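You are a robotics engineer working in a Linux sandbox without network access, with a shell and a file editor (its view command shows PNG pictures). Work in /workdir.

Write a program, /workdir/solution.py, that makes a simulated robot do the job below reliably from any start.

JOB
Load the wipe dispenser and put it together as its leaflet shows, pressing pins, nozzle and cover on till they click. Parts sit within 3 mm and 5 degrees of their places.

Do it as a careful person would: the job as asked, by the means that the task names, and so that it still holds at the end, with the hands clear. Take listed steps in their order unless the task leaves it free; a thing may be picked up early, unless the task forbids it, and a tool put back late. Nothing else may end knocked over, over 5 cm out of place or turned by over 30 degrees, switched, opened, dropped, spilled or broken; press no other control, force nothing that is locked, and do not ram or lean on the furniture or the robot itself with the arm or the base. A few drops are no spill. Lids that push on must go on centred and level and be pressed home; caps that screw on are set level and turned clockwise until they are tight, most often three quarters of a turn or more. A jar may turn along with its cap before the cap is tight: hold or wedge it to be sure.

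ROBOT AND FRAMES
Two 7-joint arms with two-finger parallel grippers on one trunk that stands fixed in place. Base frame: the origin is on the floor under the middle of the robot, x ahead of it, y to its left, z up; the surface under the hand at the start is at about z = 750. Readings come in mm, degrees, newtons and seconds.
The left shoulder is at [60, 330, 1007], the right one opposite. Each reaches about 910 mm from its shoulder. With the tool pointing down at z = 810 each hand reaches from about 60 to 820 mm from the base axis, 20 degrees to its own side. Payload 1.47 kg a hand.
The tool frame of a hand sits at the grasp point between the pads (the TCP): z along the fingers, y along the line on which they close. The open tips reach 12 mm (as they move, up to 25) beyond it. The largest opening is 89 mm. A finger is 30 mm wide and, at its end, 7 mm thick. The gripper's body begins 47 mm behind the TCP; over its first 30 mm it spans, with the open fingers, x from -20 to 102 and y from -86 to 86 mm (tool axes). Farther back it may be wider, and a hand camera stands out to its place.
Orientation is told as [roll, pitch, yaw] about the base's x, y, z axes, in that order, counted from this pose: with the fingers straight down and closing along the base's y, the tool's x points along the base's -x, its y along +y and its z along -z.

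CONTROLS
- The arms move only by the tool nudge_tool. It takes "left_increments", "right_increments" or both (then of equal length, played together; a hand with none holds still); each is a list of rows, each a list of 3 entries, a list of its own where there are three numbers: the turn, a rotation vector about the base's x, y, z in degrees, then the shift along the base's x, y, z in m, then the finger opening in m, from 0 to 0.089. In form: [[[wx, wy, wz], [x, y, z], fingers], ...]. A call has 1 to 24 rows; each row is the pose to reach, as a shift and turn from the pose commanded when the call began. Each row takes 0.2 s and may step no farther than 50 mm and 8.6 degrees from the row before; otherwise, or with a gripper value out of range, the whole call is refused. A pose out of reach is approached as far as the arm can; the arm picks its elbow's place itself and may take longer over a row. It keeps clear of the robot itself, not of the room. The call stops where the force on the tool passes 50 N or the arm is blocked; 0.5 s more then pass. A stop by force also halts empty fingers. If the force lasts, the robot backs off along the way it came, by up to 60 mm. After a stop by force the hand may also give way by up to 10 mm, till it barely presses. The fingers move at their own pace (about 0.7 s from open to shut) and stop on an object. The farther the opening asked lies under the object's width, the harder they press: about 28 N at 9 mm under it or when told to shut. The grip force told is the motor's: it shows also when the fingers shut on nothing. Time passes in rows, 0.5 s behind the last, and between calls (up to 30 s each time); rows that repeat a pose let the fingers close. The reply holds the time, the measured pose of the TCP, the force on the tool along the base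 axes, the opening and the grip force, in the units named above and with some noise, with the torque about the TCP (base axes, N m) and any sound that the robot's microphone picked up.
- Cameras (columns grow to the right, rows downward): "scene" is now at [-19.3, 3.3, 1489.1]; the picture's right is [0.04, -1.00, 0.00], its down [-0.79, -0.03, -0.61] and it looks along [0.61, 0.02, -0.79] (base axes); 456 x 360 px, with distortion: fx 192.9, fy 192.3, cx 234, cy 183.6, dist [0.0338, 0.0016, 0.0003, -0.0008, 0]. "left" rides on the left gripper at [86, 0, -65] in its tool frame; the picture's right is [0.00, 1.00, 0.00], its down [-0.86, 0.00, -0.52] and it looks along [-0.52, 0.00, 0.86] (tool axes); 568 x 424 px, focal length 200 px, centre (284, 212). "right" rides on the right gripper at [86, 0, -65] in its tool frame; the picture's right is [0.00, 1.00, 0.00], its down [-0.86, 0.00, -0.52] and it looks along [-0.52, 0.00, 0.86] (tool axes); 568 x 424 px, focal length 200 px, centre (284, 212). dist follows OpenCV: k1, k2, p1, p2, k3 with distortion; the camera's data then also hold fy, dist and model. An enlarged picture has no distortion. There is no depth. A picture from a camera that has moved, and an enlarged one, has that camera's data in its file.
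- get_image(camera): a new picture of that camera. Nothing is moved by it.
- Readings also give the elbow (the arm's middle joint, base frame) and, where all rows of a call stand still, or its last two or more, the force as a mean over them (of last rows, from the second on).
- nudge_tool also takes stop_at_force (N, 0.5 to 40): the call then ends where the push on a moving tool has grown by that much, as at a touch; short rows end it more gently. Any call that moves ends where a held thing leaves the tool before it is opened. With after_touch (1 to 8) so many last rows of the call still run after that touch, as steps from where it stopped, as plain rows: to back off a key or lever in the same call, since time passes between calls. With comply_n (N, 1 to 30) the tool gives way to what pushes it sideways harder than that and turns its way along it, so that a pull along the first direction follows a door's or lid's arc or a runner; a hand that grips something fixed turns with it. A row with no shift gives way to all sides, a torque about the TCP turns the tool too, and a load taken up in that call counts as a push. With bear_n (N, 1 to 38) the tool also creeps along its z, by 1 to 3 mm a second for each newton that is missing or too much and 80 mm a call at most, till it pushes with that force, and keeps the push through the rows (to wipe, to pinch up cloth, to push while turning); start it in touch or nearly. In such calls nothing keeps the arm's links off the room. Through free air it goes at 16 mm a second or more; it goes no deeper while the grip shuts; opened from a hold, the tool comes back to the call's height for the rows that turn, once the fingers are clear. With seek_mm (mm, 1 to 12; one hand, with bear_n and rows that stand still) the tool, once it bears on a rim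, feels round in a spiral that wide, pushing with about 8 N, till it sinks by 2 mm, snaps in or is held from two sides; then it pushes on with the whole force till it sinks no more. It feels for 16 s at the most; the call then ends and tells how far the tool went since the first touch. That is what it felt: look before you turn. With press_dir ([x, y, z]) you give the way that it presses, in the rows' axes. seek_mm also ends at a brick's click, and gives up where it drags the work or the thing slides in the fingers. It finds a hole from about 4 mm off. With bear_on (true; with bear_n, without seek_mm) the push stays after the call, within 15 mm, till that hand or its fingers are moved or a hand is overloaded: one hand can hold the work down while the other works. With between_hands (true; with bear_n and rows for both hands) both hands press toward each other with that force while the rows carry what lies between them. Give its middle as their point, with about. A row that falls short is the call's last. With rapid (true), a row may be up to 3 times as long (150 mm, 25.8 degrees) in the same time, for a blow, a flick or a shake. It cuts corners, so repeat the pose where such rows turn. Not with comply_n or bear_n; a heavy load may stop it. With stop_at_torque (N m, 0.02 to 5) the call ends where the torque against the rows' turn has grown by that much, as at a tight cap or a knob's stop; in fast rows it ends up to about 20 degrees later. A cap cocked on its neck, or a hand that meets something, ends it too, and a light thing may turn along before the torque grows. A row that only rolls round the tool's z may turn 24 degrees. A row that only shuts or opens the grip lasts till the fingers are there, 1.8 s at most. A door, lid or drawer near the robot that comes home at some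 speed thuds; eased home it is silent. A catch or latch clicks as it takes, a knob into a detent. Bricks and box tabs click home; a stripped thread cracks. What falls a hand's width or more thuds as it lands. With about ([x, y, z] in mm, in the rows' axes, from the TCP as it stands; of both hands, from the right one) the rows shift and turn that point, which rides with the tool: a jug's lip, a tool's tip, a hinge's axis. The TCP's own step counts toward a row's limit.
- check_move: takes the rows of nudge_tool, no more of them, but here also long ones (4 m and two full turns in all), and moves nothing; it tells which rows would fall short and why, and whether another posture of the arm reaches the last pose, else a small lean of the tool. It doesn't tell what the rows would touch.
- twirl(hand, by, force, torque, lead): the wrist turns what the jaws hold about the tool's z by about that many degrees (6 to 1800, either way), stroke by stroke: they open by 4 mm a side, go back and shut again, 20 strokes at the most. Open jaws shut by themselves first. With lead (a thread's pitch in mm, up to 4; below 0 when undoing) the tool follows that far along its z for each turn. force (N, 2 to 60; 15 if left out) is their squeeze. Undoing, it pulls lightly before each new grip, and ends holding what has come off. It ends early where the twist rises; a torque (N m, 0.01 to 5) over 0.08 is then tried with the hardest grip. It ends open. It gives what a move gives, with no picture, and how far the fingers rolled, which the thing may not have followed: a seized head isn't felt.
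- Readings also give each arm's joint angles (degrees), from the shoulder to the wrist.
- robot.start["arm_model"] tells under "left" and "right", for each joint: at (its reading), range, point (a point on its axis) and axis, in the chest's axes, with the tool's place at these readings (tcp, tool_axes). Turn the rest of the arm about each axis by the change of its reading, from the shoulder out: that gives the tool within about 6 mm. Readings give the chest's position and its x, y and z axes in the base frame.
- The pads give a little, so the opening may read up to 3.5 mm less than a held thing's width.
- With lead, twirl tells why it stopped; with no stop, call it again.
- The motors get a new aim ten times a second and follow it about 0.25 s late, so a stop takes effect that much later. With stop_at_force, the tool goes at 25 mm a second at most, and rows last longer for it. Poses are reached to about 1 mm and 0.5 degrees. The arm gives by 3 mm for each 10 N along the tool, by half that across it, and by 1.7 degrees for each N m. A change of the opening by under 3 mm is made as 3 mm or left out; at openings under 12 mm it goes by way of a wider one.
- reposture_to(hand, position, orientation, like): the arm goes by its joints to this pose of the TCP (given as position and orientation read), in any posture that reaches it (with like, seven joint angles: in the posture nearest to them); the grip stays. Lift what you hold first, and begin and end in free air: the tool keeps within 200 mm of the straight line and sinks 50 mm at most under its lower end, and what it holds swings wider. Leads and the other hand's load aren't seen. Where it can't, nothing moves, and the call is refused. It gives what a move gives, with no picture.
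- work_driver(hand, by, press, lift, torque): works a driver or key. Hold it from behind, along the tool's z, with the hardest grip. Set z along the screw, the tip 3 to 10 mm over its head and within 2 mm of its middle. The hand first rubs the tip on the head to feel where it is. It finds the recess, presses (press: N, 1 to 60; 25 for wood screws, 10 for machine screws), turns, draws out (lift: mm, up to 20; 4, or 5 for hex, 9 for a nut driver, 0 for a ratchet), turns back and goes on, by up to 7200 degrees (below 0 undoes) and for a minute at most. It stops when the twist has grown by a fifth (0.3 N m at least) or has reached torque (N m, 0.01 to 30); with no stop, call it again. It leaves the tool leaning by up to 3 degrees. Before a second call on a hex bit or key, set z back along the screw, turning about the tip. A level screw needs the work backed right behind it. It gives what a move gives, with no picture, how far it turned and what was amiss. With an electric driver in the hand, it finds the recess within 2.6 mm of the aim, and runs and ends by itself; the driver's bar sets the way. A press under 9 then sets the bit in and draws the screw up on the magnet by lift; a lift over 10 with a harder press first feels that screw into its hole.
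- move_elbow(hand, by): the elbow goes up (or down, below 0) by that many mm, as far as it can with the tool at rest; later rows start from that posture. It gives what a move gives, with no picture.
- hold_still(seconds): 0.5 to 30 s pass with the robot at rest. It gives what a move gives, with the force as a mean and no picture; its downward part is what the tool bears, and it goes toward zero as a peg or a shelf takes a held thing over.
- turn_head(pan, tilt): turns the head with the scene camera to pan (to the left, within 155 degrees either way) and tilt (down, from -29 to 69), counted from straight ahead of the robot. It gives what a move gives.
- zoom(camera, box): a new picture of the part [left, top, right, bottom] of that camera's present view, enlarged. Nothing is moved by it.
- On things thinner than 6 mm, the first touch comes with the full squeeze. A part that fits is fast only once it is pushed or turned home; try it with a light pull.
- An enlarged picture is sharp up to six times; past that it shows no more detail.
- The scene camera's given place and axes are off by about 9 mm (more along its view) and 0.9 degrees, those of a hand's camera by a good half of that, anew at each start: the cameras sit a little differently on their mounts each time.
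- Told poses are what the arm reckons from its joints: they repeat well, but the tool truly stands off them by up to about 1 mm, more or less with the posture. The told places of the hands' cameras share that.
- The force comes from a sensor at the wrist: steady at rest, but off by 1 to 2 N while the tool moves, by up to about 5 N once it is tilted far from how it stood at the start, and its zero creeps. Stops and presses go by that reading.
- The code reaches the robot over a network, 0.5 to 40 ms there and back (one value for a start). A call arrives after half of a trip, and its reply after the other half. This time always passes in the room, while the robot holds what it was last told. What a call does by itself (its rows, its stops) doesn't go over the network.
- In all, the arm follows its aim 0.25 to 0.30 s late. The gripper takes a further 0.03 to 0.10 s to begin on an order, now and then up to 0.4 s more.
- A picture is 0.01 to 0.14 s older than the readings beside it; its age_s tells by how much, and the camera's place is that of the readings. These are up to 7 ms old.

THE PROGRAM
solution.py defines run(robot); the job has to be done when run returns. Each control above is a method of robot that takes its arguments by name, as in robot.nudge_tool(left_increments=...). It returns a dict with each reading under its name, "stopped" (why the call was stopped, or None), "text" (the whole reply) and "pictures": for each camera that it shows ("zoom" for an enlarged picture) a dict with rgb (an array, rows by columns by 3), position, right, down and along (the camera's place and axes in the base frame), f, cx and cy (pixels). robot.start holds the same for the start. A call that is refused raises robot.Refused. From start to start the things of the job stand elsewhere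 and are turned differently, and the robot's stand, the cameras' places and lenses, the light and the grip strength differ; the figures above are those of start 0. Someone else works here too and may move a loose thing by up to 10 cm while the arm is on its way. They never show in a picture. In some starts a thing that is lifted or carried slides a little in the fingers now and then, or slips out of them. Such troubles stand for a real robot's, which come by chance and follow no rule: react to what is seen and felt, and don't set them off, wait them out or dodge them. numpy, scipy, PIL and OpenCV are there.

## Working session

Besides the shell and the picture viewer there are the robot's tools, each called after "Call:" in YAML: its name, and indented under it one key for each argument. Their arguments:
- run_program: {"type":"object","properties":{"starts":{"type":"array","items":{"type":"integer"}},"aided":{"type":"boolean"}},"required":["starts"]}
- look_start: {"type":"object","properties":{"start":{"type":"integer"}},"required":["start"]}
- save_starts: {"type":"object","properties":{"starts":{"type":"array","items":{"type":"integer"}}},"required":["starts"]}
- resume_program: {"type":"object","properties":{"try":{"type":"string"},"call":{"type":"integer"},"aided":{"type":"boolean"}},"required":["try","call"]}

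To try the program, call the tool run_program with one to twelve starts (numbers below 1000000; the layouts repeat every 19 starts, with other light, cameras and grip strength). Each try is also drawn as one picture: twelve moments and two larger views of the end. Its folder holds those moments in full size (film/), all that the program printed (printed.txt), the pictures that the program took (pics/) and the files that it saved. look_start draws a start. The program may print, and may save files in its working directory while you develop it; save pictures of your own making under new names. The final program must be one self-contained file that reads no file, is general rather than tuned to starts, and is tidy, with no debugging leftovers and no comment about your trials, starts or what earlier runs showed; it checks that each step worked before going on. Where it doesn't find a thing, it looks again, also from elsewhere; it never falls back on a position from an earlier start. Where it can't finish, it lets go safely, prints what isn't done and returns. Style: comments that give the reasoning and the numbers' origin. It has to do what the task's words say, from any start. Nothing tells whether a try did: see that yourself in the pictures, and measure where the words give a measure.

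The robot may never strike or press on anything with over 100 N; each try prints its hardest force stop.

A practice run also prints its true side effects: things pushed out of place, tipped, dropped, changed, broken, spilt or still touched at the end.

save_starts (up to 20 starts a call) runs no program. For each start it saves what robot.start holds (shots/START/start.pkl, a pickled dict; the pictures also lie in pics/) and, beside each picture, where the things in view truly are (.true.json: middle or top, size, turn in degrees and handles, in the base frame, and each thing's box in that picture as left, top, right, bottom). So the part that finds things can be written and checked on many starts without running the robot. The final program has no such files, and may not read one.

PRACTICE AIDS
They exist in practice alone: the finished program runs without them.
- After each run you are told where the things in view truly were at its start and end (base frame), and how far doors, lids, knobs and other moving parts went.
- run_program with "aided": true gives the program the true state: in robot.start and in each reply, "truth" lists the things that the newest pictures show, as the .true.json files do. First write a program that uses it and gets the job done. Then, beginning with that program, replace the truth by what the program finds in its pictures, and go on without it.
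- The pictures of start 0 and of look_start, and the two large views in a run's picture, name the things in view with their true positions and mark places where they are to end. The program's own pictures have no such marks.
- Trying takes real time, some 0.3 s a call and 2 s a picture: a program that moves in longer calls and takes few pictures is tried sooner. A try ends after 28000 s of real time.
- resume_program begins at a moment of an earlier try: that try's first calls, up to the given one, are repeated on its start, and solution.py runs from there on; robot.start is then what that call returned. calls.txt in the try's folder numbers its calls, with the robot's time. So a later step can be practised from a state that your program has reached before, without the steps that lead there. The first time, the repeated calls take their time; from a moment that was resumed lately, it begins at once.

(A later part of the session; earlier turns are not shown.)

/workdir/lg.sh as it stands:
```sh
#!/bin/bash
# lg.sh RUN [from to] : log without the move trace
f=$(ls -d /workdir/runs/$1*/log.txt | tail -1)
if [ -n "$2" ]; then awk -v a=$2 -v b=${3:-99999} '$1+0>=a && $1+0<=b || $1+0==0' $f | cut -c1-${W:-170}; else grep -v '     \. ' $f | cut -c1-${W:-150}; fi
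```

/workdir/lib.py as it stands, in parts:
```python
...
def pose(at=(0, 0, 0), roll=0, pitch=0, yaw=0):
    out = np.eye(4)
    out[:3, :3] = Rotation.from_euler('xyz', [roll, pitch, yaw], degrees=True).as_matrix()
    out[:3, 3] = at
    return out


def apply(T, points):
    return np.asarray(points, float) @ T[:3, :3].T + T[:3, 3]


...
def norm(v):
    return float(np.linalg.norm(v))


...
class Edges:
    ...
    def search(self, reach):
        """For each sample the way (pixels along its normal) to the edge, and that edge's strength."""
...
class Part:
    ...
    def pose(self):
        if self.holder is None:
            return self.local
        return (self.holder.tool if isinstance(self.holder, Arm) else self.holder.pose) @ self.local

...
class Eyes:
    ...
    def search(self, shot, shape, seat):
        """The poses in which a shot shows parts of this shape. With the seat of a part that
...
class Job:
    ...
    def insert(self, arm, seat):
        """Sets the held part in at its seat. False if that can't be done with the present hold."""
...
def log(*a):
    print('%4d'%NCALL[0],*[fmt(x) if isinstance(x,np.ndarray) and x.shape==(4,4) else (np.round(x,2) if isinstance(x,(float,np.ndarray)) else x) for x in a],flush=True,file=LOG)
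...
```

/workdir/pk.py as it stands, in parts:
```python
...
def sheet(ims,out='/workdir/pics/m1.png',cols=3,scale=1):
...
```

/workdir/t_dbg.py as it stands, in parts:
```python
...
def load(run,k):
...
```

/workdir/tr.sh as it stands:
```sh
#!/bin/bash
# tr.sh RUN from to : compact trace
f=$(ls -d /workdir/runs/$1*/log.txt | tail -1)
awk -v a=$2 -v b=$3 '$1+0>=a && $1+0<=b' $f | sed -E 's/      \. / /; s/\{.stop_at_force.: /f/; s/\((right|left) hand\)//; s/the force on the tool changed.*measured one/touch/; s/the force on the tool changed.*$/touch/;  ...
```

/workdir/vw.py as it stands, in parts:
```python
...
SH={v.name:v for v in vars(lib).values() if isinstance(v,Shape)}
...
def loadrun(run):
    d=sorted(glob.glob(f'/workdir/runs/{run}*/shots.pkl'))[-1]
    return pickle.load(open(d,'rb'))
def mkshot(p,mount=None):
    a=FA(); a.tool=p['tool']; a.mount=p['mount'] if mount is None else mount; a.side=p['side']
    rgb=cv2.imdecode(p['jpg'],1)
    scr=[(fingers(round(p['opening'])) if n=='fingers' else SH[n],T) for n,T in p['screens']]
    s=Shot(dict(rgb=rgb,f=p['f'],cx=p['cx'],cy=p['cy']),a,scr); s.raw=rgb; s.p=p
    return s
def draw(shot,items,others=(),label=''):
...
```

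```bash
cd /workdir && for s in 40 41 46 49; do echo "=== $s"; ./lg.sh 024_start$s | grep -E "spot|slot|found|RETRY" | awk '$1<110 || s==49' s=$s | cut -c1-100 | grep -E "refill|plate|window|slot|RETRY" | head -24; done
```

```text
=== 40
  50 spot wipe refill [366.0 -205.8 752.3 | 0.0 0.1 7.8] 0.68
  50 found wipe refill [366.0 -205.8 752.3 | 0.0 0.1 7.8]
  58 spot wipe refill [451.0 230.9 762.0 | 0.0 0.0 -70.4] 1.0
  58 found wipe refill [451.0 230.9 762.0 | 0.0 0.0 -70.4]
  59 spot weight plate [303.5 255.2 761.9 | 0.0 -0.0 81.7] 0.3
  60 spot weight plate [628.0 321.5 767.9 | -32.7 4.4 -88.0] 0.37
  61 spot weight plate [456.2 359.5 799.4 | -0.3 -37.9 -89.9] 0.37
  61 spot weight plate [600.3 370.0 774.3 | -38.3 6.1 -85.8] 0.33
  61 spot weight plate [455.8 380.4 765.9 | -3.9 2.4 1.1] 0.28
  62 slot [455.3 336.6 761.8 | -0.6 0.1 -0.2] 0.9
  62 found side window [455.3 336.6 761.8 | -0.6 0.1 -0.2]
  63 slot [456.0 377.9 761.7 | 0.6 -0.1 -0.3] 0.95
  63 found side window [456.0 377.9 761.7 | 0.6 -0.1 -0.3]
  84 spot weight plate [273.0 -64.7 769.3 | 33.7 -2.8 -87.1] 0.51
  89 spot weight plate [297.9 254.9 769.9 | 37.1 6.6 -100.4] 0.37
  96 spot weight plate [307.7 251.1 770.7 | 0.2 3.5 82.0] 0.37
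  96 spot weight plate [493.0 439.3 788.6 | -12.2 -33.6 -80.1] 0.1
  99 spot weight plate [307.1 251.8 761.9 | -0.0 -0.0 81.9] 0.29
=== 41
  50 spot wipe refill [343.0 -141.6 762.1 | -0.0 0.0 23.6] 0.47
  53 spot weight plate [343.6 -142.3 762.0 | 0.0 -0.0 23.6] 0.72
  53 found weight plate [343.6 -142.3 762.0 | 0.0 -0.0 23.6]
  59 spot wipe refill [345.9 129.6 762.3 | 0.0 0.0 -12.9] 1.0
  59 found wipe refill [345.9 129.6 762.3 | 0.0 0.0 -12.9]
  60 spot wipe refill [329.8 314.9 762.1 | -0.0 0.0 38.2] 0.27
  61 spot wipe refill [628.5 307.4 763.5 | -28.5 -0.2 -89.1] 0.66
  61 found wipe refill [628.5 307.4 763.5 | -28.5 -0.2 -89.1]
  62 slot [451.7 288.4 762.1 | -0.6 0.1 1.3] 0.9
  62 found side window [451.7 288.4 762.1 | -0.6 0.1 1.3]
  63 slot [451.3 330.4 761.9 | 0.8 -0.1 1.3] 0.93
  63 found side window [451.3 330.4 761.9 | 0.8 -0.1 1.3]
=== 46
  53 spot side window [290.5 -109.1 752.1 | 90.0 -0.0 2.3] 0.81
  53 found side window [290.5 -109.1 752.1 | 90.0 -0.0 2.3]
  59 spot wipe refill [459.7 175.0 762.2 | -0.0 0.0 -90.2] 1.0
  59 found wipe refill [459.7 175.0 762.2 | -0.0 0.0 -90.2]
  59 spot wipe refill [324.3 265.4 762.3 | 0.0 -0.0 67.8] 0.99
  59 found wipe refill [324.3 265.4 762.3 | 0.0 -0.0 67.8]
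  59 spot weight plate [598.6 330.7 775.8 | -39.8 4.3 -86.3] 0.31
  59 spot weight plate [628.9 284.7 759.0 | -14.1 0.4 -89.9] 0.32
  60 spot weight plate [456.0 309.4 800.0 | 0.1 -38.5 -90.3] 0.35
  60 spot weight plate [456.9 331.5 772.4 | -19.8 0.9 0.5] 0.32
  61 slot [455.1 286.7 762.1 | -0.4 0.0 -0.2] 0.9
  61 found side window [455.1 286.7 762.1 | -0.4 0.0 -0.2]
  82 spot weight plate [320.4 -105.6 776.1 | 4.3 -23.3 -7.1] 0.26
  88 spot weight plate [473.9 367.4 762.0 | -6.6 -2.6 -3.3] 0.4
  92 spot weight plate [268.5 50.5 767.1 | 33.2 2.6 -93.1] 0.49
  95 spot weight plate [501.2 379.9 762.1 | 0.0 -0.0 -80.2] 0.05
=== 49
  50 spot wipe refill [434.9 -33.8 762.0 | -0.0 -0.0 -18.4] 0.53
  52 spot weight plate [435.1 -34.0 761.8 | -0.1 -0.1 -18.3] 0.65
  53 spot side window [437.4 -34.7 764.3 | 90.0 -0.0 71.6] 0.73
  53 found side window [437.4 -34.7 764.3 | 90.0 -0.0 71.6]
  59 spot wipe refill [473.9 237.5 762.2 | -0.0 0.0 76.5] 1.0
  59 found wipe refill [473.9 237.5 762.2 | -0.0 0.0 76.5]
  59 spot wipe refill [443.1 389.0 762.1 | 0.0 -0.0 55.5] 0.99
  59 found wipe refill [443.1 389.0 762.1 | 0.0 -0.0 55.5]
  59 spot weight plate [724.9 385.6 763.0 | -5.5 2.3 -88.7] 0.34
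  59 spot weight plate [556.7 409.6 801.4 | 0.8 -39.5 -90.4] 0.33
  60 spot weight plate [556.1 429.3 767.4 | -7.1 -1.8 -0.6] 0.24
  61 slot [555.7 387.0 762.0 | -0.2 -0.1 -0.1] 0.91
  61 found side window [555.7 387.0 762.0 | -0.2 -0.1 -0.1]
  92 spot weight plate [593.4 490.1 788.4 | -8.3 -33.6 -83.1] 0.1
  99 RETRY the moisture pad is not where it was
 104 spot weight plate [725.0 379.9 762.0 | 0.0 -0.0 -90.1] 0.31
 104 spot weight plate [558.6 433.6 777.9 | -32.4 0.8 0.4] 0.39
 213 spot weight plate [724.5 379.7 762.0 | 0.0 -0.0 -90.0] 0.24
 213 spot weight plate [553.2 432.7 778.9 | -32.0 1.2 0.7] 0.35
 226 spot weight plate [373.9 36.0 768.6 | 34.7 -4.7 -85.7] 0.36
 248 spot weight plate [562.7 446.2 776.2 | -18.4 -19.8 -62.4] 0.19
 251 spot weight plate [589.0 450.5 762.0 | -0.0 -0.0 52.2] 0.26
 254 RETRY no weight plate is to be seen
 257 spot weight plate [728.7 388.0 761.2 | -13.7 -3.4 -92.0] 0.39
```

```bash
cd /workdir && cat > /tmp/v.py <<'EOF'
import sys; sys.path.insert(0,'/workdir')
from vw import *
ims=[]
for a in sys.argv[3:]:
    run,cs=a.split(':'); D=loadrun(run)['shots']
    for c in map(int,cs.split(',')):
        for i,p in enumerate(D):
            if p['call']==c:
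                s=mkshot(p); last={}
                for n,T,q in p['marks']: last[(n,tuple((T[:3,3]/15).round()))]=(n,T,q)
                ims.append(draw(s,[(SH[n],T) for n,T,q in last.values()],label='%s c%d %s'%(run[-2:],p['call'],' '.join('%.2f'%q for _,_,q in last.values() if q is not None))))
sheet(ims,cols=min(int(sys.argv[1]),len(ims)),scale=float(sys.argv[2]))
EOF
cp /tmp/v.py v.py; python3 v.py 4 0.85 024_start40:49,50 024_start41:53,60,61 024_start46:53 024_start49:52,53
```

```text
(no output)
```

View /workdir/pics/m1.png

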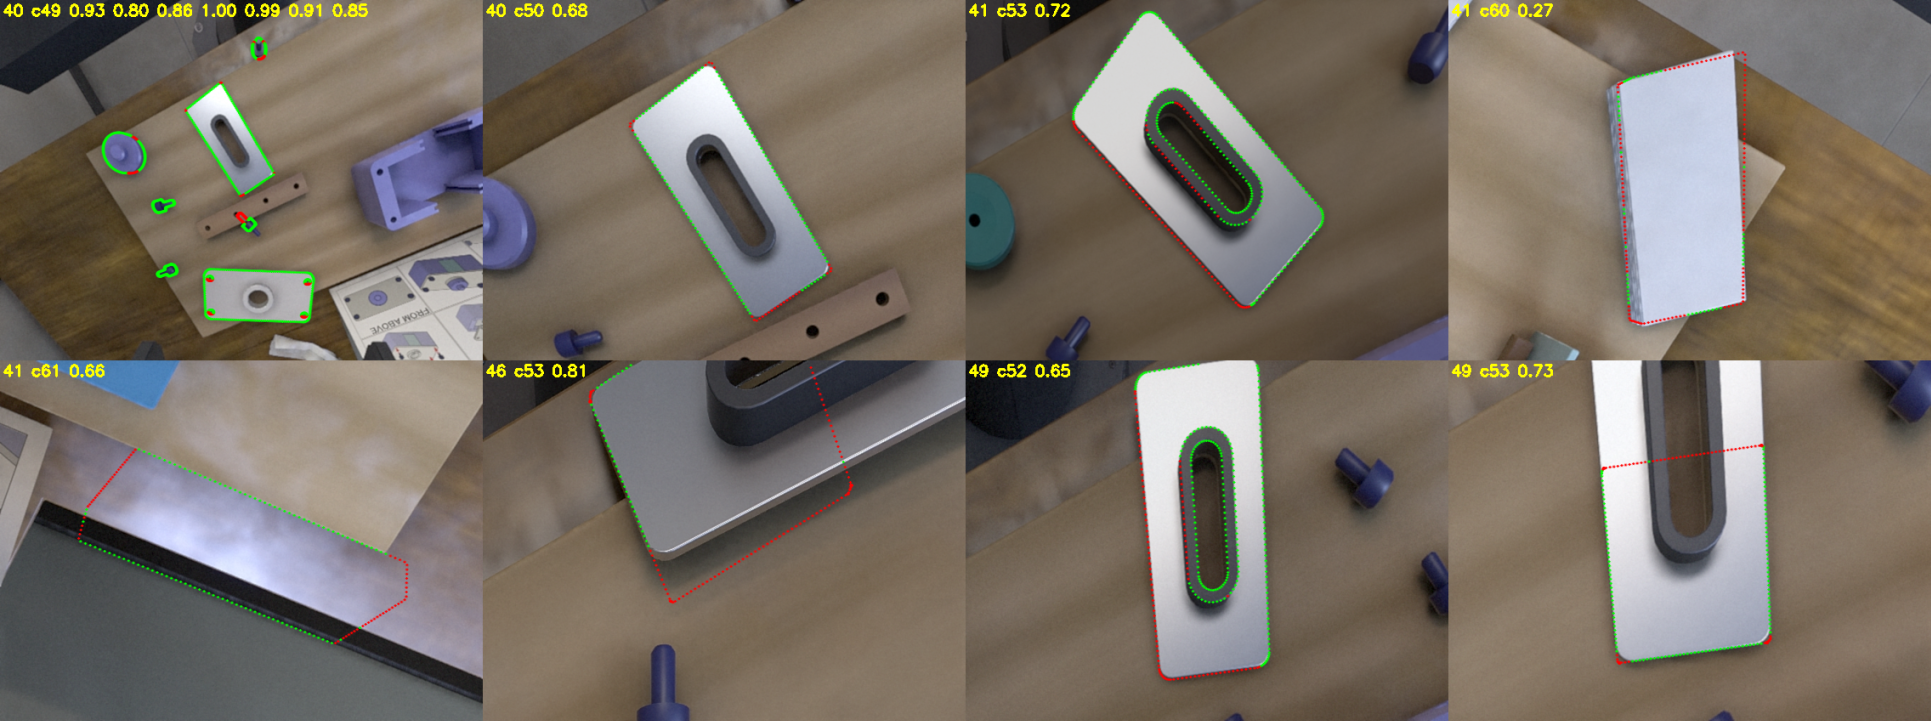

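```bash
cd /workdir && cat > t_spot.py <<'EOF'
import glob,re,json,numpy as np,collections,sys
from lib import *
NAME={'lid':'dispenser lid'}
SH={v.name:v for v in globals().values() if isinstance(v,Shape)}
R=collections.defaultdict(list)
for d in sorted(glob.glob('runs/*/log.txt')):
    if not any(p in d for p in sys.argv[1:]): continue
    st=int(re.search(r'start(\d+)',d)[1]); tr=json.load(open(f'shots/{st%19}/pics/000_scene.true.json'))['things']
    for l in open(d):
        if ' pick ' in l: break
        m=re.match(r'\s*(\d+) spot (.*) \[(.*) \| (.*)\] (.*)',l)
        if not m: continue
        sh=SH[m[2]]; T=pose([float(x) for x in m[3].split()],*[float(x) for x in m[4].split()]); c=apply(T,sh.middle)
        e=min([norm(c-x['centre']) for x in tr if x['name']==NAME.get(m[2],m[2])] or [999])
        R[m[2],'true' if e<4 else 'near' if e<25 else 'false'].append((float(m[5]),st,int(m[1])))
for k in sorted(R):
    v=sorted(R[k],reverse=k[1]!='true'); print(k,len(v),' '.join('%.2f(%d:%d)'%x for x in v[:7]))
EOF
python3 t_spot.py 024_; ./lg.sh 024_start49 | sed -n '/STATE 0/,/STATE 1/p' | cut -c1-120;  ./lg.sh 024_start45 | grep -E "spot side"
```

```text
('corner pin', 'false') 3 0.53(46:52) 0.34(44:51) 0.33(45:51)
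('corner pin', 'near') 4 0.94(41:52) 0.91(40:51) 0.35(39:51) 0.21(44:51)
('corner pin', 'true') 47 0.19(44:51) 0.75(40:52) 0.86(44:51) 0.89(47:51) 0.90(41:52) 0.90(43:45) 0.91(46:51)
('lid', 'true') 12 0.93(40:49) 0.93(43:43) 0.93(49:49) 0.94(39:49) 0.94(45:49) 0.94(48:49) 0.95(38:49)
('moisture pad', 'near') 1 1.00(41:59)
('moisture pad', 'true') 11 0.99(48:56) 1.00(38:57) 1.00(39:58) 1.00(40:58) 1.00(42:58) 1.00(43:51) 1.00(44:58)
('nozzle', 'near') 1 0.97(38:50)
('nozzle', 'true') 11 0.86(48:58) 0.87(47:50) 0.87(49:51) 0.88(40:59) 0.91(45:50) 0.93(44:50) 0.95(42:52)
('nozzle cover', 'near') 2 1.00(48:49) 1.00(45:49)
('nozzle cover', 'true') 10 0.90(44:49) 0.93(49:50) 0.94(47:49) 0.97(43:44) 1.00(38:50) 1.00(39:50) 1.00(40:51)
('side window', 'false') 3 0.81(46:53) 0.73(49:53) 0.61(38:51)
('weight plate', 'false') 22 0.51(40:84) 0.49(46:92) 0.40(46:88) 0.37(40:96) 0.37(40:89) 0.37(40:61) 0.37(40:60)
('weight plate', 'near') 1 0.33(45:51)
('weight plate', 'true') 10 0.65(49:52) 0.72(38:58) 0.72(41:53) 0.73(39:52) 0.75(45:52) 0.79(43:53) 0.87(44:52)
('wipe refill', 'false') 5 0.68(40:50) 0.66(41:61) 0.56(42:50) 0.53(49:50) 0.47(41:50)
('wipe refill', 'near') 1 0.27(41:60)
('wipe refill', 'true') 22 0.87(39:59) 0.89(43:52) 0.94(48:57) 0.99(39:58) 0.99(45:58) 0.99(46:59) 0.99(47:57)
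  95 STATE 0
  95 pick moisture pad left [660.9 275.0 793.6 | 0.2 0.0 89.9] 57 73 0
  97 far [661.1 276.2 769.4 | -0.1 0.1 -90.1] 1.0
  99 near [661.1 276.1 769.1 | -0.1 0.2 -90.0] 0.47
  99 RETRY the moisture pad is not where it was
 102 spot moisture pad [660.6 276.3 769.7 | -0.0 0.0 -90.2] 0.99
 102 found moisture pad [660.6 276.3 769.7 | -0.0 0.0 -90.2]
 104 spot weight plate [725.0 379.9 762.0 | 0.0 -0.0 -90.1] 0.31
 104 spot weight plate [558.6 433.6 777.9 | -32.4 0.8 0.4] 0.39
 145 pick moisture pad left [660.6 276.3 793.9 | 0.0 -0.0 89.8] 57 73 0
 148 far [660.6 275.7 769.4 | -0.0 0.1 -90.1] 1.0
 150 near [660.5 275.9 769.2 | -0.0 0.1 -90.1] 1.0
 153 gripped 53.2 7.0 [-0.55  0.36 -0.56]
 158 in hand [-0.03  0.1   0.17] [ 0.08 -0.    0.18] 1.0
 159 track [600.9 60.2 762.3 | -0.0 0.0 -90.2] 1.0 1
 161 in hand [-0.04  0.11  0.2 ] [ 0.07 -0.11  0.2 ] 1.0
 162 aligned (0, 0) [ 0.02 -0.25 -0.63]
 164 lowered moisture pad True -1.27 [-0.3  0.8  0.5]
 167 check [-0.8 0.6 12.0 | 0.5 -0.1 0.2] 0.84 off [ 0.6   0.79 -0.  ] [-0.07 -0.51  0.18]
 167 STATE 1
 191 spot side window [477.6 143.7 763.7 | 90.0 0.0 120.8] 1.0
```

```bash
cd /workdir && ./lg.sh 024_start48 | sed -n '/STATE 0/,$p' | grep -v "^  File\|^    " | cut -c1-110 | head -30; echo; ./lg.sh 024_start42 | grep -E "STATE|RETRY|check|staged" | tail -22 | cut -c1-130
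```

```text
  60 STATE 0
  60 pick moisture pad left [560.4 225.9 796.4 | 0.2 -10.0 89.9] 57 73 0
  63 far [560.3 225.2 769.2 | -0.1 -0.1 -90.0] 1.0
  65 near [560.2 225.4 769.0 | -0.1 0.0 -90.1] 1.0
  68 gripped 53.2 5.5 [-0.36  0.2  -0.78]
  72 RETRY the moisture pad slipped out of the fingers
  77 slot [498.5 10.8 774.3 | 0.0 0.3 -84.6] 0.18
  90 slot [505.6 14.4 776.3 | 0.2 -0.1 -90.2] 0.24
  90 spot moisture pad [483.7 50.1 834.5 | -0.0 -0.0 62.5] 0.3
  94 slot [500.9 9.7 774.2 | -0.0 -0.0 -90.8] 0.01
  94 spot moisture pad [503.0 55.0 834.3 | 7.8 22.1 -87.3] 0.3
 122 RETRY no moisture pad is to be seen
 139 slot [500.0 9.3 774.5 | -0.0 -0.0 -90.5] 0.01
 139 spot moisture pad [502.5 40.2 831.2 | -17.9 -6.7 -79.7] 0.25
 154 slot [495.8 9.9 776.1 | 0.0 -0.0 -92.8] 0.07
 154 spot moisture pad [507.8 28.9 834.5 | -0.0 0.0 -84.1] 0.37
 163 slot [500.1 14.8 774.1 | -0.0 -0.0 -90.9] 0.01
 169 RETRY no moisture pad is to be seen
 183 slot [506.2 6.5 776.1 | 0.1 0.2 -92.0] 0.09
 187 slot [498.3 9.4 774.5 | 0.2 0.2 -88.5] 0.05
 187 spot moisture pad [501.2 40.7 829.9 | -17.4 -6.2 -80.3] 0.26
 213 RETRY no moisture pad is to be seen
 227 slot [505.4 14.5 776.6 | 0.8 -0.3 -90.5] 0.23
 227 spot moisture pad [483.5 50.0 834.5 | -0.0 -0.0 62.5] 0.32
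 231 slot [501.3 9.7 774.1 | 0.0 0.0 -90.4] 0.01
 231 spot moisture pad [503.4 54.7 834.2 | 7.4 23.0 -87.4] 0.29
 259 RETRY no moisture pad is to be seen
 276 slot [499.5 9.8 774.4 | 0.0 0.0 -90.2] 0.01
 276 spot moisture pad [502.3 40.1 831.3 | -18.2 -5.7 -79.9] 0.25
 291 slot [500.7 8.8 774.2 | -0.0 0.1 -88.7] 0.12

 189 STATE 5
 211 check [-1.0 -36.1 13.2 | 0.1 -0.0 -180.0] 1.0 off [0.38 0.99 1.2 ] [0.03 0.06 0.04]
 211 STATE 6
 235 check [-0.0 0.0 66.1 | -0.0 -0.0 -180.0] 1.0 off [0.04 0.03 0.08] [ 0.02 -0.02  0.02]
 235 STATE 7
 259 check [75.2 29.0 73.5 | 0.1 -1.2 -30.0] 1.0 off [ 0.04 -0.18  0.02] [-1.09  0.53  0.  ]
 280 STATE 8
 290 RETRY no free way for the left arm
 292 RETRY the left arm fell short by 55 mm
 305 check [74.4 -28.6 74.0 | 0.2 -0.8 105.0] 0.97 off [ 0.45  0.6  -0.34] [ 0.44 -0.71 -0.  ]
 324 STATE 9
 340 staged [547.5 -268.1 769.5 | 120.0 90.0 0.0]
 363 check [-72.7 27.8 69.8 | -0.1 0.1 -150.0] 0.18 off [-1.23 -2.33 -3.68] [ 0.   -0.16 -0.  ]
 387 RETRY the corner pin does not go home
 411 STATE 10
 427 staged [321.3 -211.9 769.5 | -59.8 90.0 0.0]
 503 check [-74.1 -29.3 73.1 | 0.1 1.0 -15.0] 1.0 off [-0.26 -0.87 -0.72] [ 0.92 -0.3  -0.  ]
 520 STATE 11
 544 check [-0.2 0.2 81.0 | 0.0 -1.2 -165.0] 1.0 off [ 0.18  0.2  -1.5 ] [1.13 0.33 0.01]
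 557 STATE 12
 579 check [-0.3 -0.1 88.9 | 0.1 -0.0 -60.0] 0.99 off [-0.06  0.29 -1.47] [-0.09 -0.01 -0.  ]
 593 STATE 13
```

```bash
cd /workdir && ./tr.sh 024_start42 284 294; echo; ./tr.sh 024_start42 348 411 | cut -c1-130 | awk 'NR<26 || NR%3==0'; python3 v.py 4 0.85 024_start42:354,355,357,358,363 024_start48:90,94,139
```

```text
 284 far [496.0 -148.0 769.4 | -175.3 90.0 35.5] 0.99
 285 l 4 [450.9 -174.2 810.1 | -0.4 45.1 -149.3] F [ 1.47 -1.22 0.32] w 32.0 0.1 
 286 near [496.2 -147.5 768.4 | -176.5 90.0 34.6] 0.89
 287 l 3 [456.1 -172.1 803.8 | -0.3 45.1 -149.2] F [ 1.17 -0.79 0.44] w 32.0 0.0 
 288 l 7 f4.0} [468.5 -164.7 790.0 | -0.3 45.1 -149.2] F [ 1. -1.4 1.2] w 32.0 0.3 
 289 l 4 [468.6 -164.8 790.3 | -0.2 45.1 -149.1] F [ 1.61 -1.41 1.33] w 15.7 27.6 
 289 gripped 15.7 27.6 [-0.61 0.27 -0.81]
 290 l 6 [468.1 -164.8 829.7 | -0.3 45.1 -149.2] F [ 1.25 -1.02 0.4 ] w 15.7 28.3 
 290 RETRY no free way for the left arm
 291 l 8 [467.9 -164.7 884.6 | -0.3 45.1 -149.2] F [ 1.3 -0.7 0.5] w 15.7 28.1 
 292 l 6 [378.3 -56.5 914.6 | -0.3 45.1 -149.2] F [ 0.91 -0.42 0.47] w 15.7 27.6 
 292 time_s: 420.7
 292 RETRY the left arm fell short by 55 mm
 293 l 2 [378.4 -56.1 940.0 | -0.3 45.1 -149.2] F [ 1.1 -0.7 0.4] w 15.7 27.9 
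 294 l 0 reposture [477.6 -112.5 942.8 | -0.1 -44.8 15.2] F [ 1.1 -1. 0.6] w 15.7 27.7 

 348 r 7 f4.0} [529.9 -298.9 788.6 | 0.3 53.2 -119.5] F [ 0.4 -0.7 -0.1] w 32.3 0.0 
 349 r 4 [529.8 -298.9 788.9 | 0.3 53.3 -119.7] F [ 0.42 -0.07 -0.24] w 15.7 27.3 
 349 gripped 15.7 27.3 [-0.05 0.02 -0.78]
 350 r 6 [529.3 -298.9 828.1 | 0.3 53.2 -119.7] F [ 0.48 -0.01 -1.53] w 15.7 27.9 
 351 r 4 [529.9 -299.2 900.5 | -0.1 52.9 -120.2] F [ 0.14 0.14 -1.26] w 15.7 27.7 
 352 r 0 reposture [523.5 44.3 944.9 | -0.2 -36.7 120.4] F [ 0.7 -0.3 -1.6] w 15.7 28.3 
 353 r 3 [523.5 44.1 944.8 | -0.2 -36.6 120.5] F [ 0.77 -0.25 -1.5 ] w 15.7 27.3 
 354 in hand [ 0.15 -0.07 0.06] [-0. 1.07 0. ] 0.82
 355 track [501.6 -40.7 761.4 | -0.0 0.0 -89.6] 1.0 1
 356 r 4 [540.4 16.7 884.1 | 0.2 -37.9 120.3] F [ 1.02 -0.52 -1.75] w 15.7 28.3 
 357 in hand [ 0.14 -0.1 0.08] [ 0.11 1.14 -0.09] 0.82
 358 track [501.5 -40.6 761.2 | 0.1 0.1 -89.8] 1.0 2
 359 r 3 [540.5 16.7 878.5 | 0.2 -37.8 119.9] F [ 0.86 -0.3 -1.63] w 15.7 28.2 
 359 aligned (0, 0) [ 0.13 -0.47 -0.2 ]
 360 r 6 f3} [540.3 16.5 869.8 | 0.2 -37.9 119.9] F [ 0.7 0. -0.9] w 15.7 28.3 stop 6 : touch
 360 lowered corner pin True 11.5 [ 0.7 0. -0.9]
 361 r 4 [540.3 16.5 869.8 | 0.2 -37.9 119.9] F [ 0.74 -0.17 -1.33] w 23.7 0.0 
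 362 r 7 [540.6 16.3 939.6 | 0.1 -37.9 119.9] F [ 0.76 -0.18 -1.36] w 23.7 0.0 
 363 check [-72.7 27.8 69.8 | -0.1 0.1 -150.0] 0.18 off [-1.23 -2.33 -3.68] [ 0. -0.16 -0. ]
 364 r 0 reposture [530.9 34.6 904.6 | 0.3 -0.0 119.8] F [-0.1 0.4 0.1] w 23.7 0.0 
 365 r 3 [530.4 34.4 904.1 | -0.1 0.3 119.8] F [0. 0.38 0.14] w 0.0 23.1 
 366 r 3 [530.1 34.6 895.0 | 0.2 -0.1 120.3] F [0.03 0.35 0.17] w 0.0 23.1 
 367 r 11 f3.0} [530.6 35.2 879.7 | 0.2 -0.0 120.3] F [-0.1 0.5 0.7] w 0.0 22.1 stop 10 : touch
 367 press 4.76 [-0.13 0.15 0.53] [0. 0.] False
 368 r 3 [530.5 34.5 879.4 | 0.1 0.0 120.3] F [-0.5 0.83 3.14] w 0.0 23.0 
 369 r 3 [529.8 35.5 879.5 | 0.0 -0.0 120.3] F [-0.6 0.36 5.71] w 0.0 23.1 
 370 press 4.46 [-0.91 -0.22 8.1 ] [-0.4 -0.5] False
 372 r 3 [529.7 35.9 878.9 | -0.4 0.1 120.3] F [-1.65 0.66 12.77] w 0.0 23.0 
 373 press 4.46 [-1.6 0.3 15.1] [ 0.2 -0.6] False
 375 r 3 [529.0 37.3 878.6 | -0.9 0.1 120.4] F [-1.68 1.42 18.73] w 0.0 23.5 
 376 press 3.66 [-2.58 4.15 20.14] [-1.8 3.4] False
 378 r 3 [530.3 34.3 879.1 | -1.3 0.1 120.1] F [-2.34 1.3 26.1 ] w 0.0 22.8 
 379 press 4.06 [-2.77 0.31 28.65] [-0.5 -0.9] False
 381 r 3 [531.3 34.5 878.9 | -1.9 0.4 119.9] F [-0.55 -0.13 33. ] w 0.0 23.0 
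 382 press 2.96 [-0.91 1.89 34.13] [-2. 3.6] False
 384 r 3 [529.0 38.6 877.9 | -2.3 -0.1 120.4] F [-4.03 6.45 38.24] w 0.0 22.6 
 385 press 3.06 [-4.07 7.87 40.23] [-1.1 3. ] False
 387 r 5 [529.9 34.0 932.9 | -0.1 -0.2 120.0] F [-0.31 0.37 0.49] w 0.0 23.3 
 389 r 3 [529.2 34.2 903.4 | 0.2 0.2 120.0] F [ 0.09 0.45 -0.31] w 0.0 23.1 
 391 press 0.36 [-0.05 0.17 0.68] [0. 0.] False
 393 r 3 [529.7 35.6 875.1 | -0.1 0.2 120.0] F [0.07 1.47 5.35] w 0.0 22.6 
 394 press -0.04 [-1.17 1.15 7.77] [-0.3 0.4] False
 396 r 3 [529.3 36.0 874.8 | -0.4 0.0 120.1] F [-1.71 1.78 11.59] w 0.0 22.7 
 397 press -0.34 [-2.22 1.77 13.99] [-0.6 0.9] False
 399 r 3 [529.0 36.6 874.3 | -1.0 -0.0 120.2] F [-1.09 3.86 18.21] w 0.0 23.0 
 400 press -0.94 [-3.18 2.96 20.92] [-0.8 1.7] False
 402 r 3 [528.9 37.4 873.8 | -1.4 -0.0 120.3] F [-2.45 5.67 24.9 ] w 0.0 22.2 
 403 press -1.14 [-2.43 6.02 26.08] [-1.1 2. ] False
 405 r 3 [529.0 38.1 873.3 | -1.8 -0.1 120.4] F [-3.41 7.99 30.58] w 0.0 22.5 
 406 press -1.64 [-3.64 7.74 32.94] [-0.9 2.7] False
 408 r 3 [529.0 37.9 873.2 | -2.3 -0.0 120.5] F [-3.69 9.31 37.66] w 0.0 23.1 
 409 press -1.84 [-3.85 9.35 40.08] [-0.9 2.4] False
 411 r 8 [530.2 33.8 934.5 | -0.2 -0.3 120.2] F [-0.13 0.11 0.62] w 0.0 23.2 
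```

View /workdir/pics/m1.png

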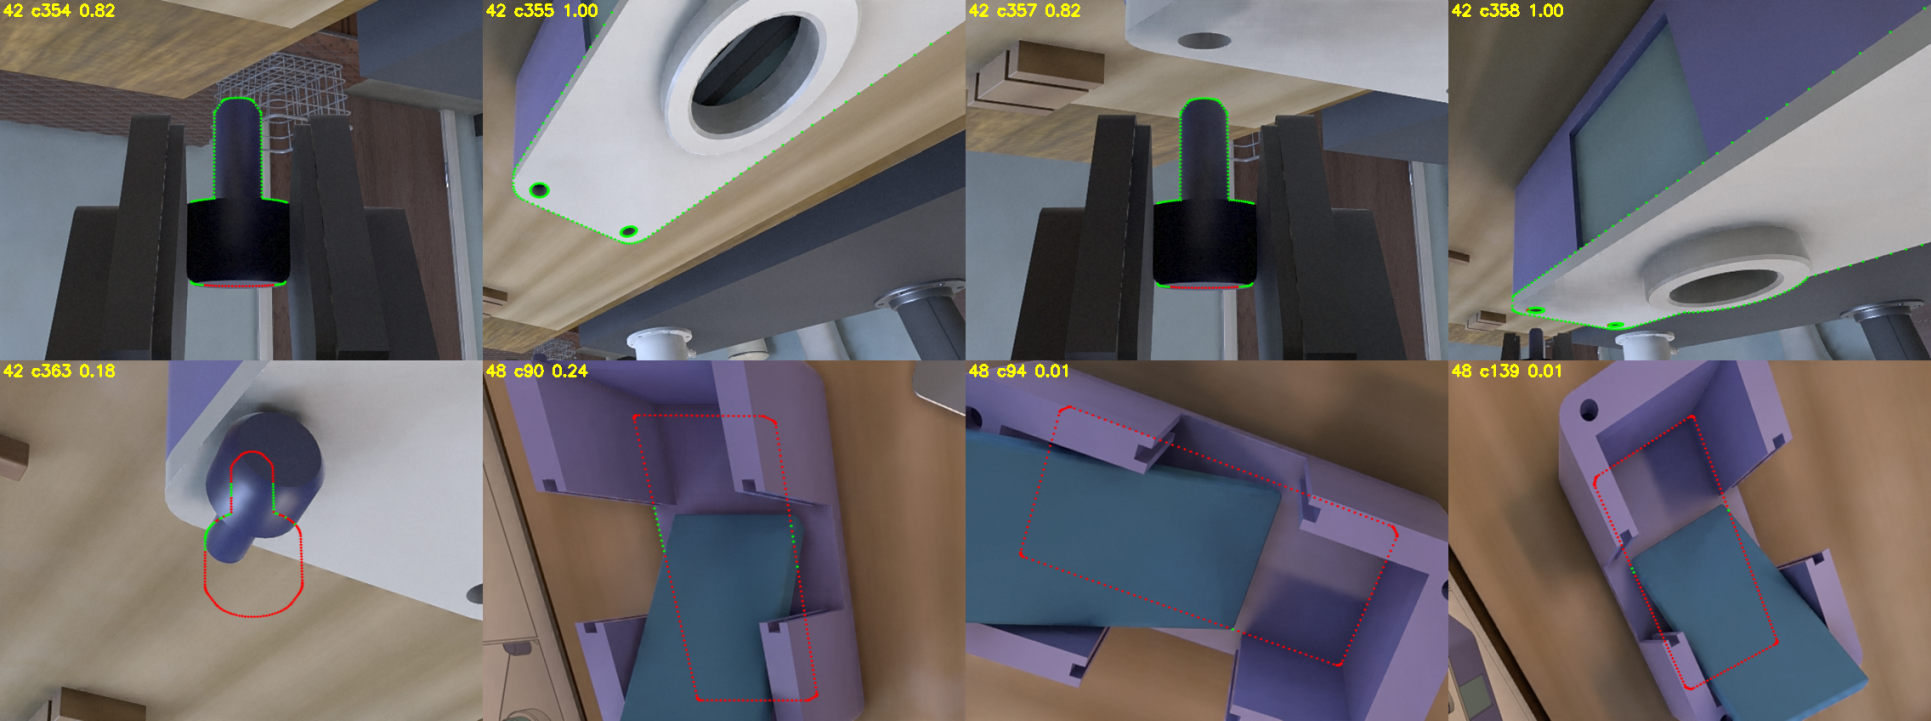

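```bash
cd /workdir && for d in runs/021_* runs/024_*; do grep -B1 "RETRY.*slipped" $d/log.txt | grep -v "^--" | sed -E 's/ q \[[^]]*\]//; s/ +/ /g; s/F \[[^]]*\]//' | cut -c1-120 | paste - - | sed "s#^#${d: -2} #; s/RETRY the//; s/slipped out of the fingers//"; done; grep -h RETRY runs/024_*/log.txt | sed -E 's/^ *[0-9]+ //' | sort | uniq -c | sort -rn; for d in runs/024_*; do echo -n "${d: -2}:$(grep -c ' gripped' $d/log.txt) "; done
```

```text
19  164 . l 6 [555.9 335.3 873.4 | 0.0 -1.1 180.0]  w 0.0 19.5 stopped in row 5 (left hand): the held thing left the tool; 	 164  side window 
21  362 . l 0 reposture [360.6 275.6 990.4 | 0.4 -3.2 149.6]  w 0.0 20.6 stopped (left hand): the held thing left the tool;	 362  side window 
21  434 . l 3 [453.5 377.8 899.8 | 1.3 -10.3 179.7]  w 0.0 22.7 stopped in row 3 (left hand): the held thing left the tool;	 434  side window 
22  107 . r 6 [343.1 130.8 830.7 | 0.2 10.0 -13.9]  w 53.2 0.1 stopped in row 5 (right hand): the held thing left the tool;	 107  wipe refill 
22  206 . l 6 [453.6 325.0 875.3 | 0.2 -10.6 179.9]  w 0.0 22.5 stopped in row 5 (left hand): the held thing left the tool;	 206  side window 
39  120 . l 0 reposture [579.9 113.1 893.3 | 0.7 -0.1 121.1]  w 52.8 0.0 stopped (left hand): the held thing left the tool;	 120  wipe refill 
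39  198 . l 6 [556.1 283.4 873.2 | -0.3 -0.6 179.8]  w 0.0 22.3 stopped in row 5 (left hand): the held thing left the tool;	 198  side window 
43  143 . l 4 [532.9 190.4 900.5 | -0.1 -0.2 -179.0]  w 0.0 22.7 stopped in row 4 (left hand): the held thing left the tool	 143  weight plate 
45  99 . l 22 {'stop_at_force': 3} [499.3 9.6 840.6 | -0.2 -0.0 89.9]  w 50.9 0.1 stopped in row 12 (left hand): the held t	 99  moisture pad 
45  186 . l 0 reposture [538.3 119.4 926.6 | 0.3 0.1 109.3]  w 0.0 22.6 stopped (left hand): the held thing left the tool; 	 186  side window 
46  150 . l 6 [323.9 264.5 828.3 | -0.1 -0.0 67.9]  w 53.0 0.2 stopped in row 5 (left hand): the held thing left the tool; 	 150  wipe refill 
48  72 . l 3 [500.5 49.5 895.8 | 0.2 -9.9 89.4]  w 50.7 0.1 stopped in row 3 (left hand): the held thing left the tool; the	 72  moisture pad 
     12 RETRY the wipe refill cannot be grasped where it is
     12 RETRY the side window cannot be grasped where it is
      6 RETRY the corner pin cannot be grasped where it is
      6 RETRY no weight plate is to be seen
      5 RETRY no moisture pad is to be seen
      2 RETRY the wipe refill slipped out of the fingers
      2 RETRY the side window slipped out of the fingers
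      2 RETRY the moisture pad slipped out of the fingers
      1 RETRY the wipe refill is not where it was
      1 RETRY the weight plate slipped out of the fingers
      1 RETRY the side window is not where it was
      1 RETRY the moisture pad is not where it was
      1 RETRY the left arm fell short by 55 mm
      1 RETRY the corner pin is not where it was
      1 RETRY the corner pin does not go home
      1 RETRY no free way for the left arm
38:14 39:16 40:2 41:3 42:15 43:13 44:16 45:7 46:6 47:18 48:1 49:3 
```

```bash
cd /workdir && grep -B2 -A4 "RETRY.*not where it was" <(for d in runs/024_*; do grep -v '     \. ' $d/log.txt | grep -v "spot weight\|slot" | sed "s#^#${d: -2} #"; done) | cut -c1-110; python3 v.py 4 0.85 024_start49:97,99
```

```text
39  203 pick side window left [553.6 280.3 833.0 | 0.7 0.0 -179.6] 4 20 0
39  206 far [554.0 279.1 762.1 | -0.8 0.0 -0.5] 0.46
39  206 RETRY the side window is not where it was
39  213 spot side window [728.0 400.3 752.1 | 90.0 0.0 0.5] 0.62
39  216 found side window [553.1 279.6 762.1 | 0.2 -0.4 0.2]
39  216 pick side window left [552.6 279.3 832.9 | -0.2 0.4 -179.8] 4 20 0
39  219 far [554.2 280.8 762.1 | -0.3 -0.3 2.6] 0.75
--
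42   88 far [475.1 134.2 761.6 | -0.0 0.1 -92.7] 1.0
42   90 near [475.1 134.2 761.6 | -0.0 0.1 -92.7] 0.01
42   90 RETRY the wipe refill is not where it was
42   96 spot wipe refill [488.6 186.0 761.8 | 0.0 0.0 -93.1] 1.0
42   96 found wipe refill [488.6 186.0 761.8 | 0.0 0.0 -93.1]
42   96 pick wipe refill left [372.6 164.2 787.6 | -0.0 -0.0 88.9] 56 72 0
42   99 far [373.3 163.8 761.9 | 0.0 -0.1 -91.1] 1.0
--
43   60 far [467.7 -134.4 770.0 | -176.9 90.0 -51.3] 1.0
43   62 near [467.8 -134.6 769.4 | -177.9 90.0 -52.3] 0.0
43   62 RETRY the corner pin is not where it was
43   66 spot corner pin [524.9 -75.6 770.1 | -177.1 90.0 10.3] 1.0
43   66 found corner pin [524.9 -75.6 770.1 | -177.1 90.0 10.3]
43   66 STATE 0
43   66 pick moisture pad left [709.9 325.7 793.7 | 0.2 0.0 89.9] 57 73 0
--
49   97 far [661.1 276.2 769.4 | -0.1 0.1 -90.1] 1.0
49   99 near [661.1 276.1 769.1 | -0.1 0.2 -90.0] 0.47
49   99 RETRY the moisture pad is not where it was
49  102 spot moisture pad [660.6 276.3 769.7 | -0.0 0.0 -90.2] 0.99
49  102 found moisture pad [660.6 276.3 769.7 | -0.0 0.0 -90.2]
49  145 pick moisture pad left [660.6 276.3 793.9 | 0.0 -0.0 89.8] 57 73 0
49  148 far [660.6 275.7 769.4 | -0.0 0.1 -90.1] 1.0
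```

```bash
cd /workdir && python3 v.py 4 0.85 024_start49:97,99 024_start39:201,202,203,206,219,221
```

```text
(no output)
```

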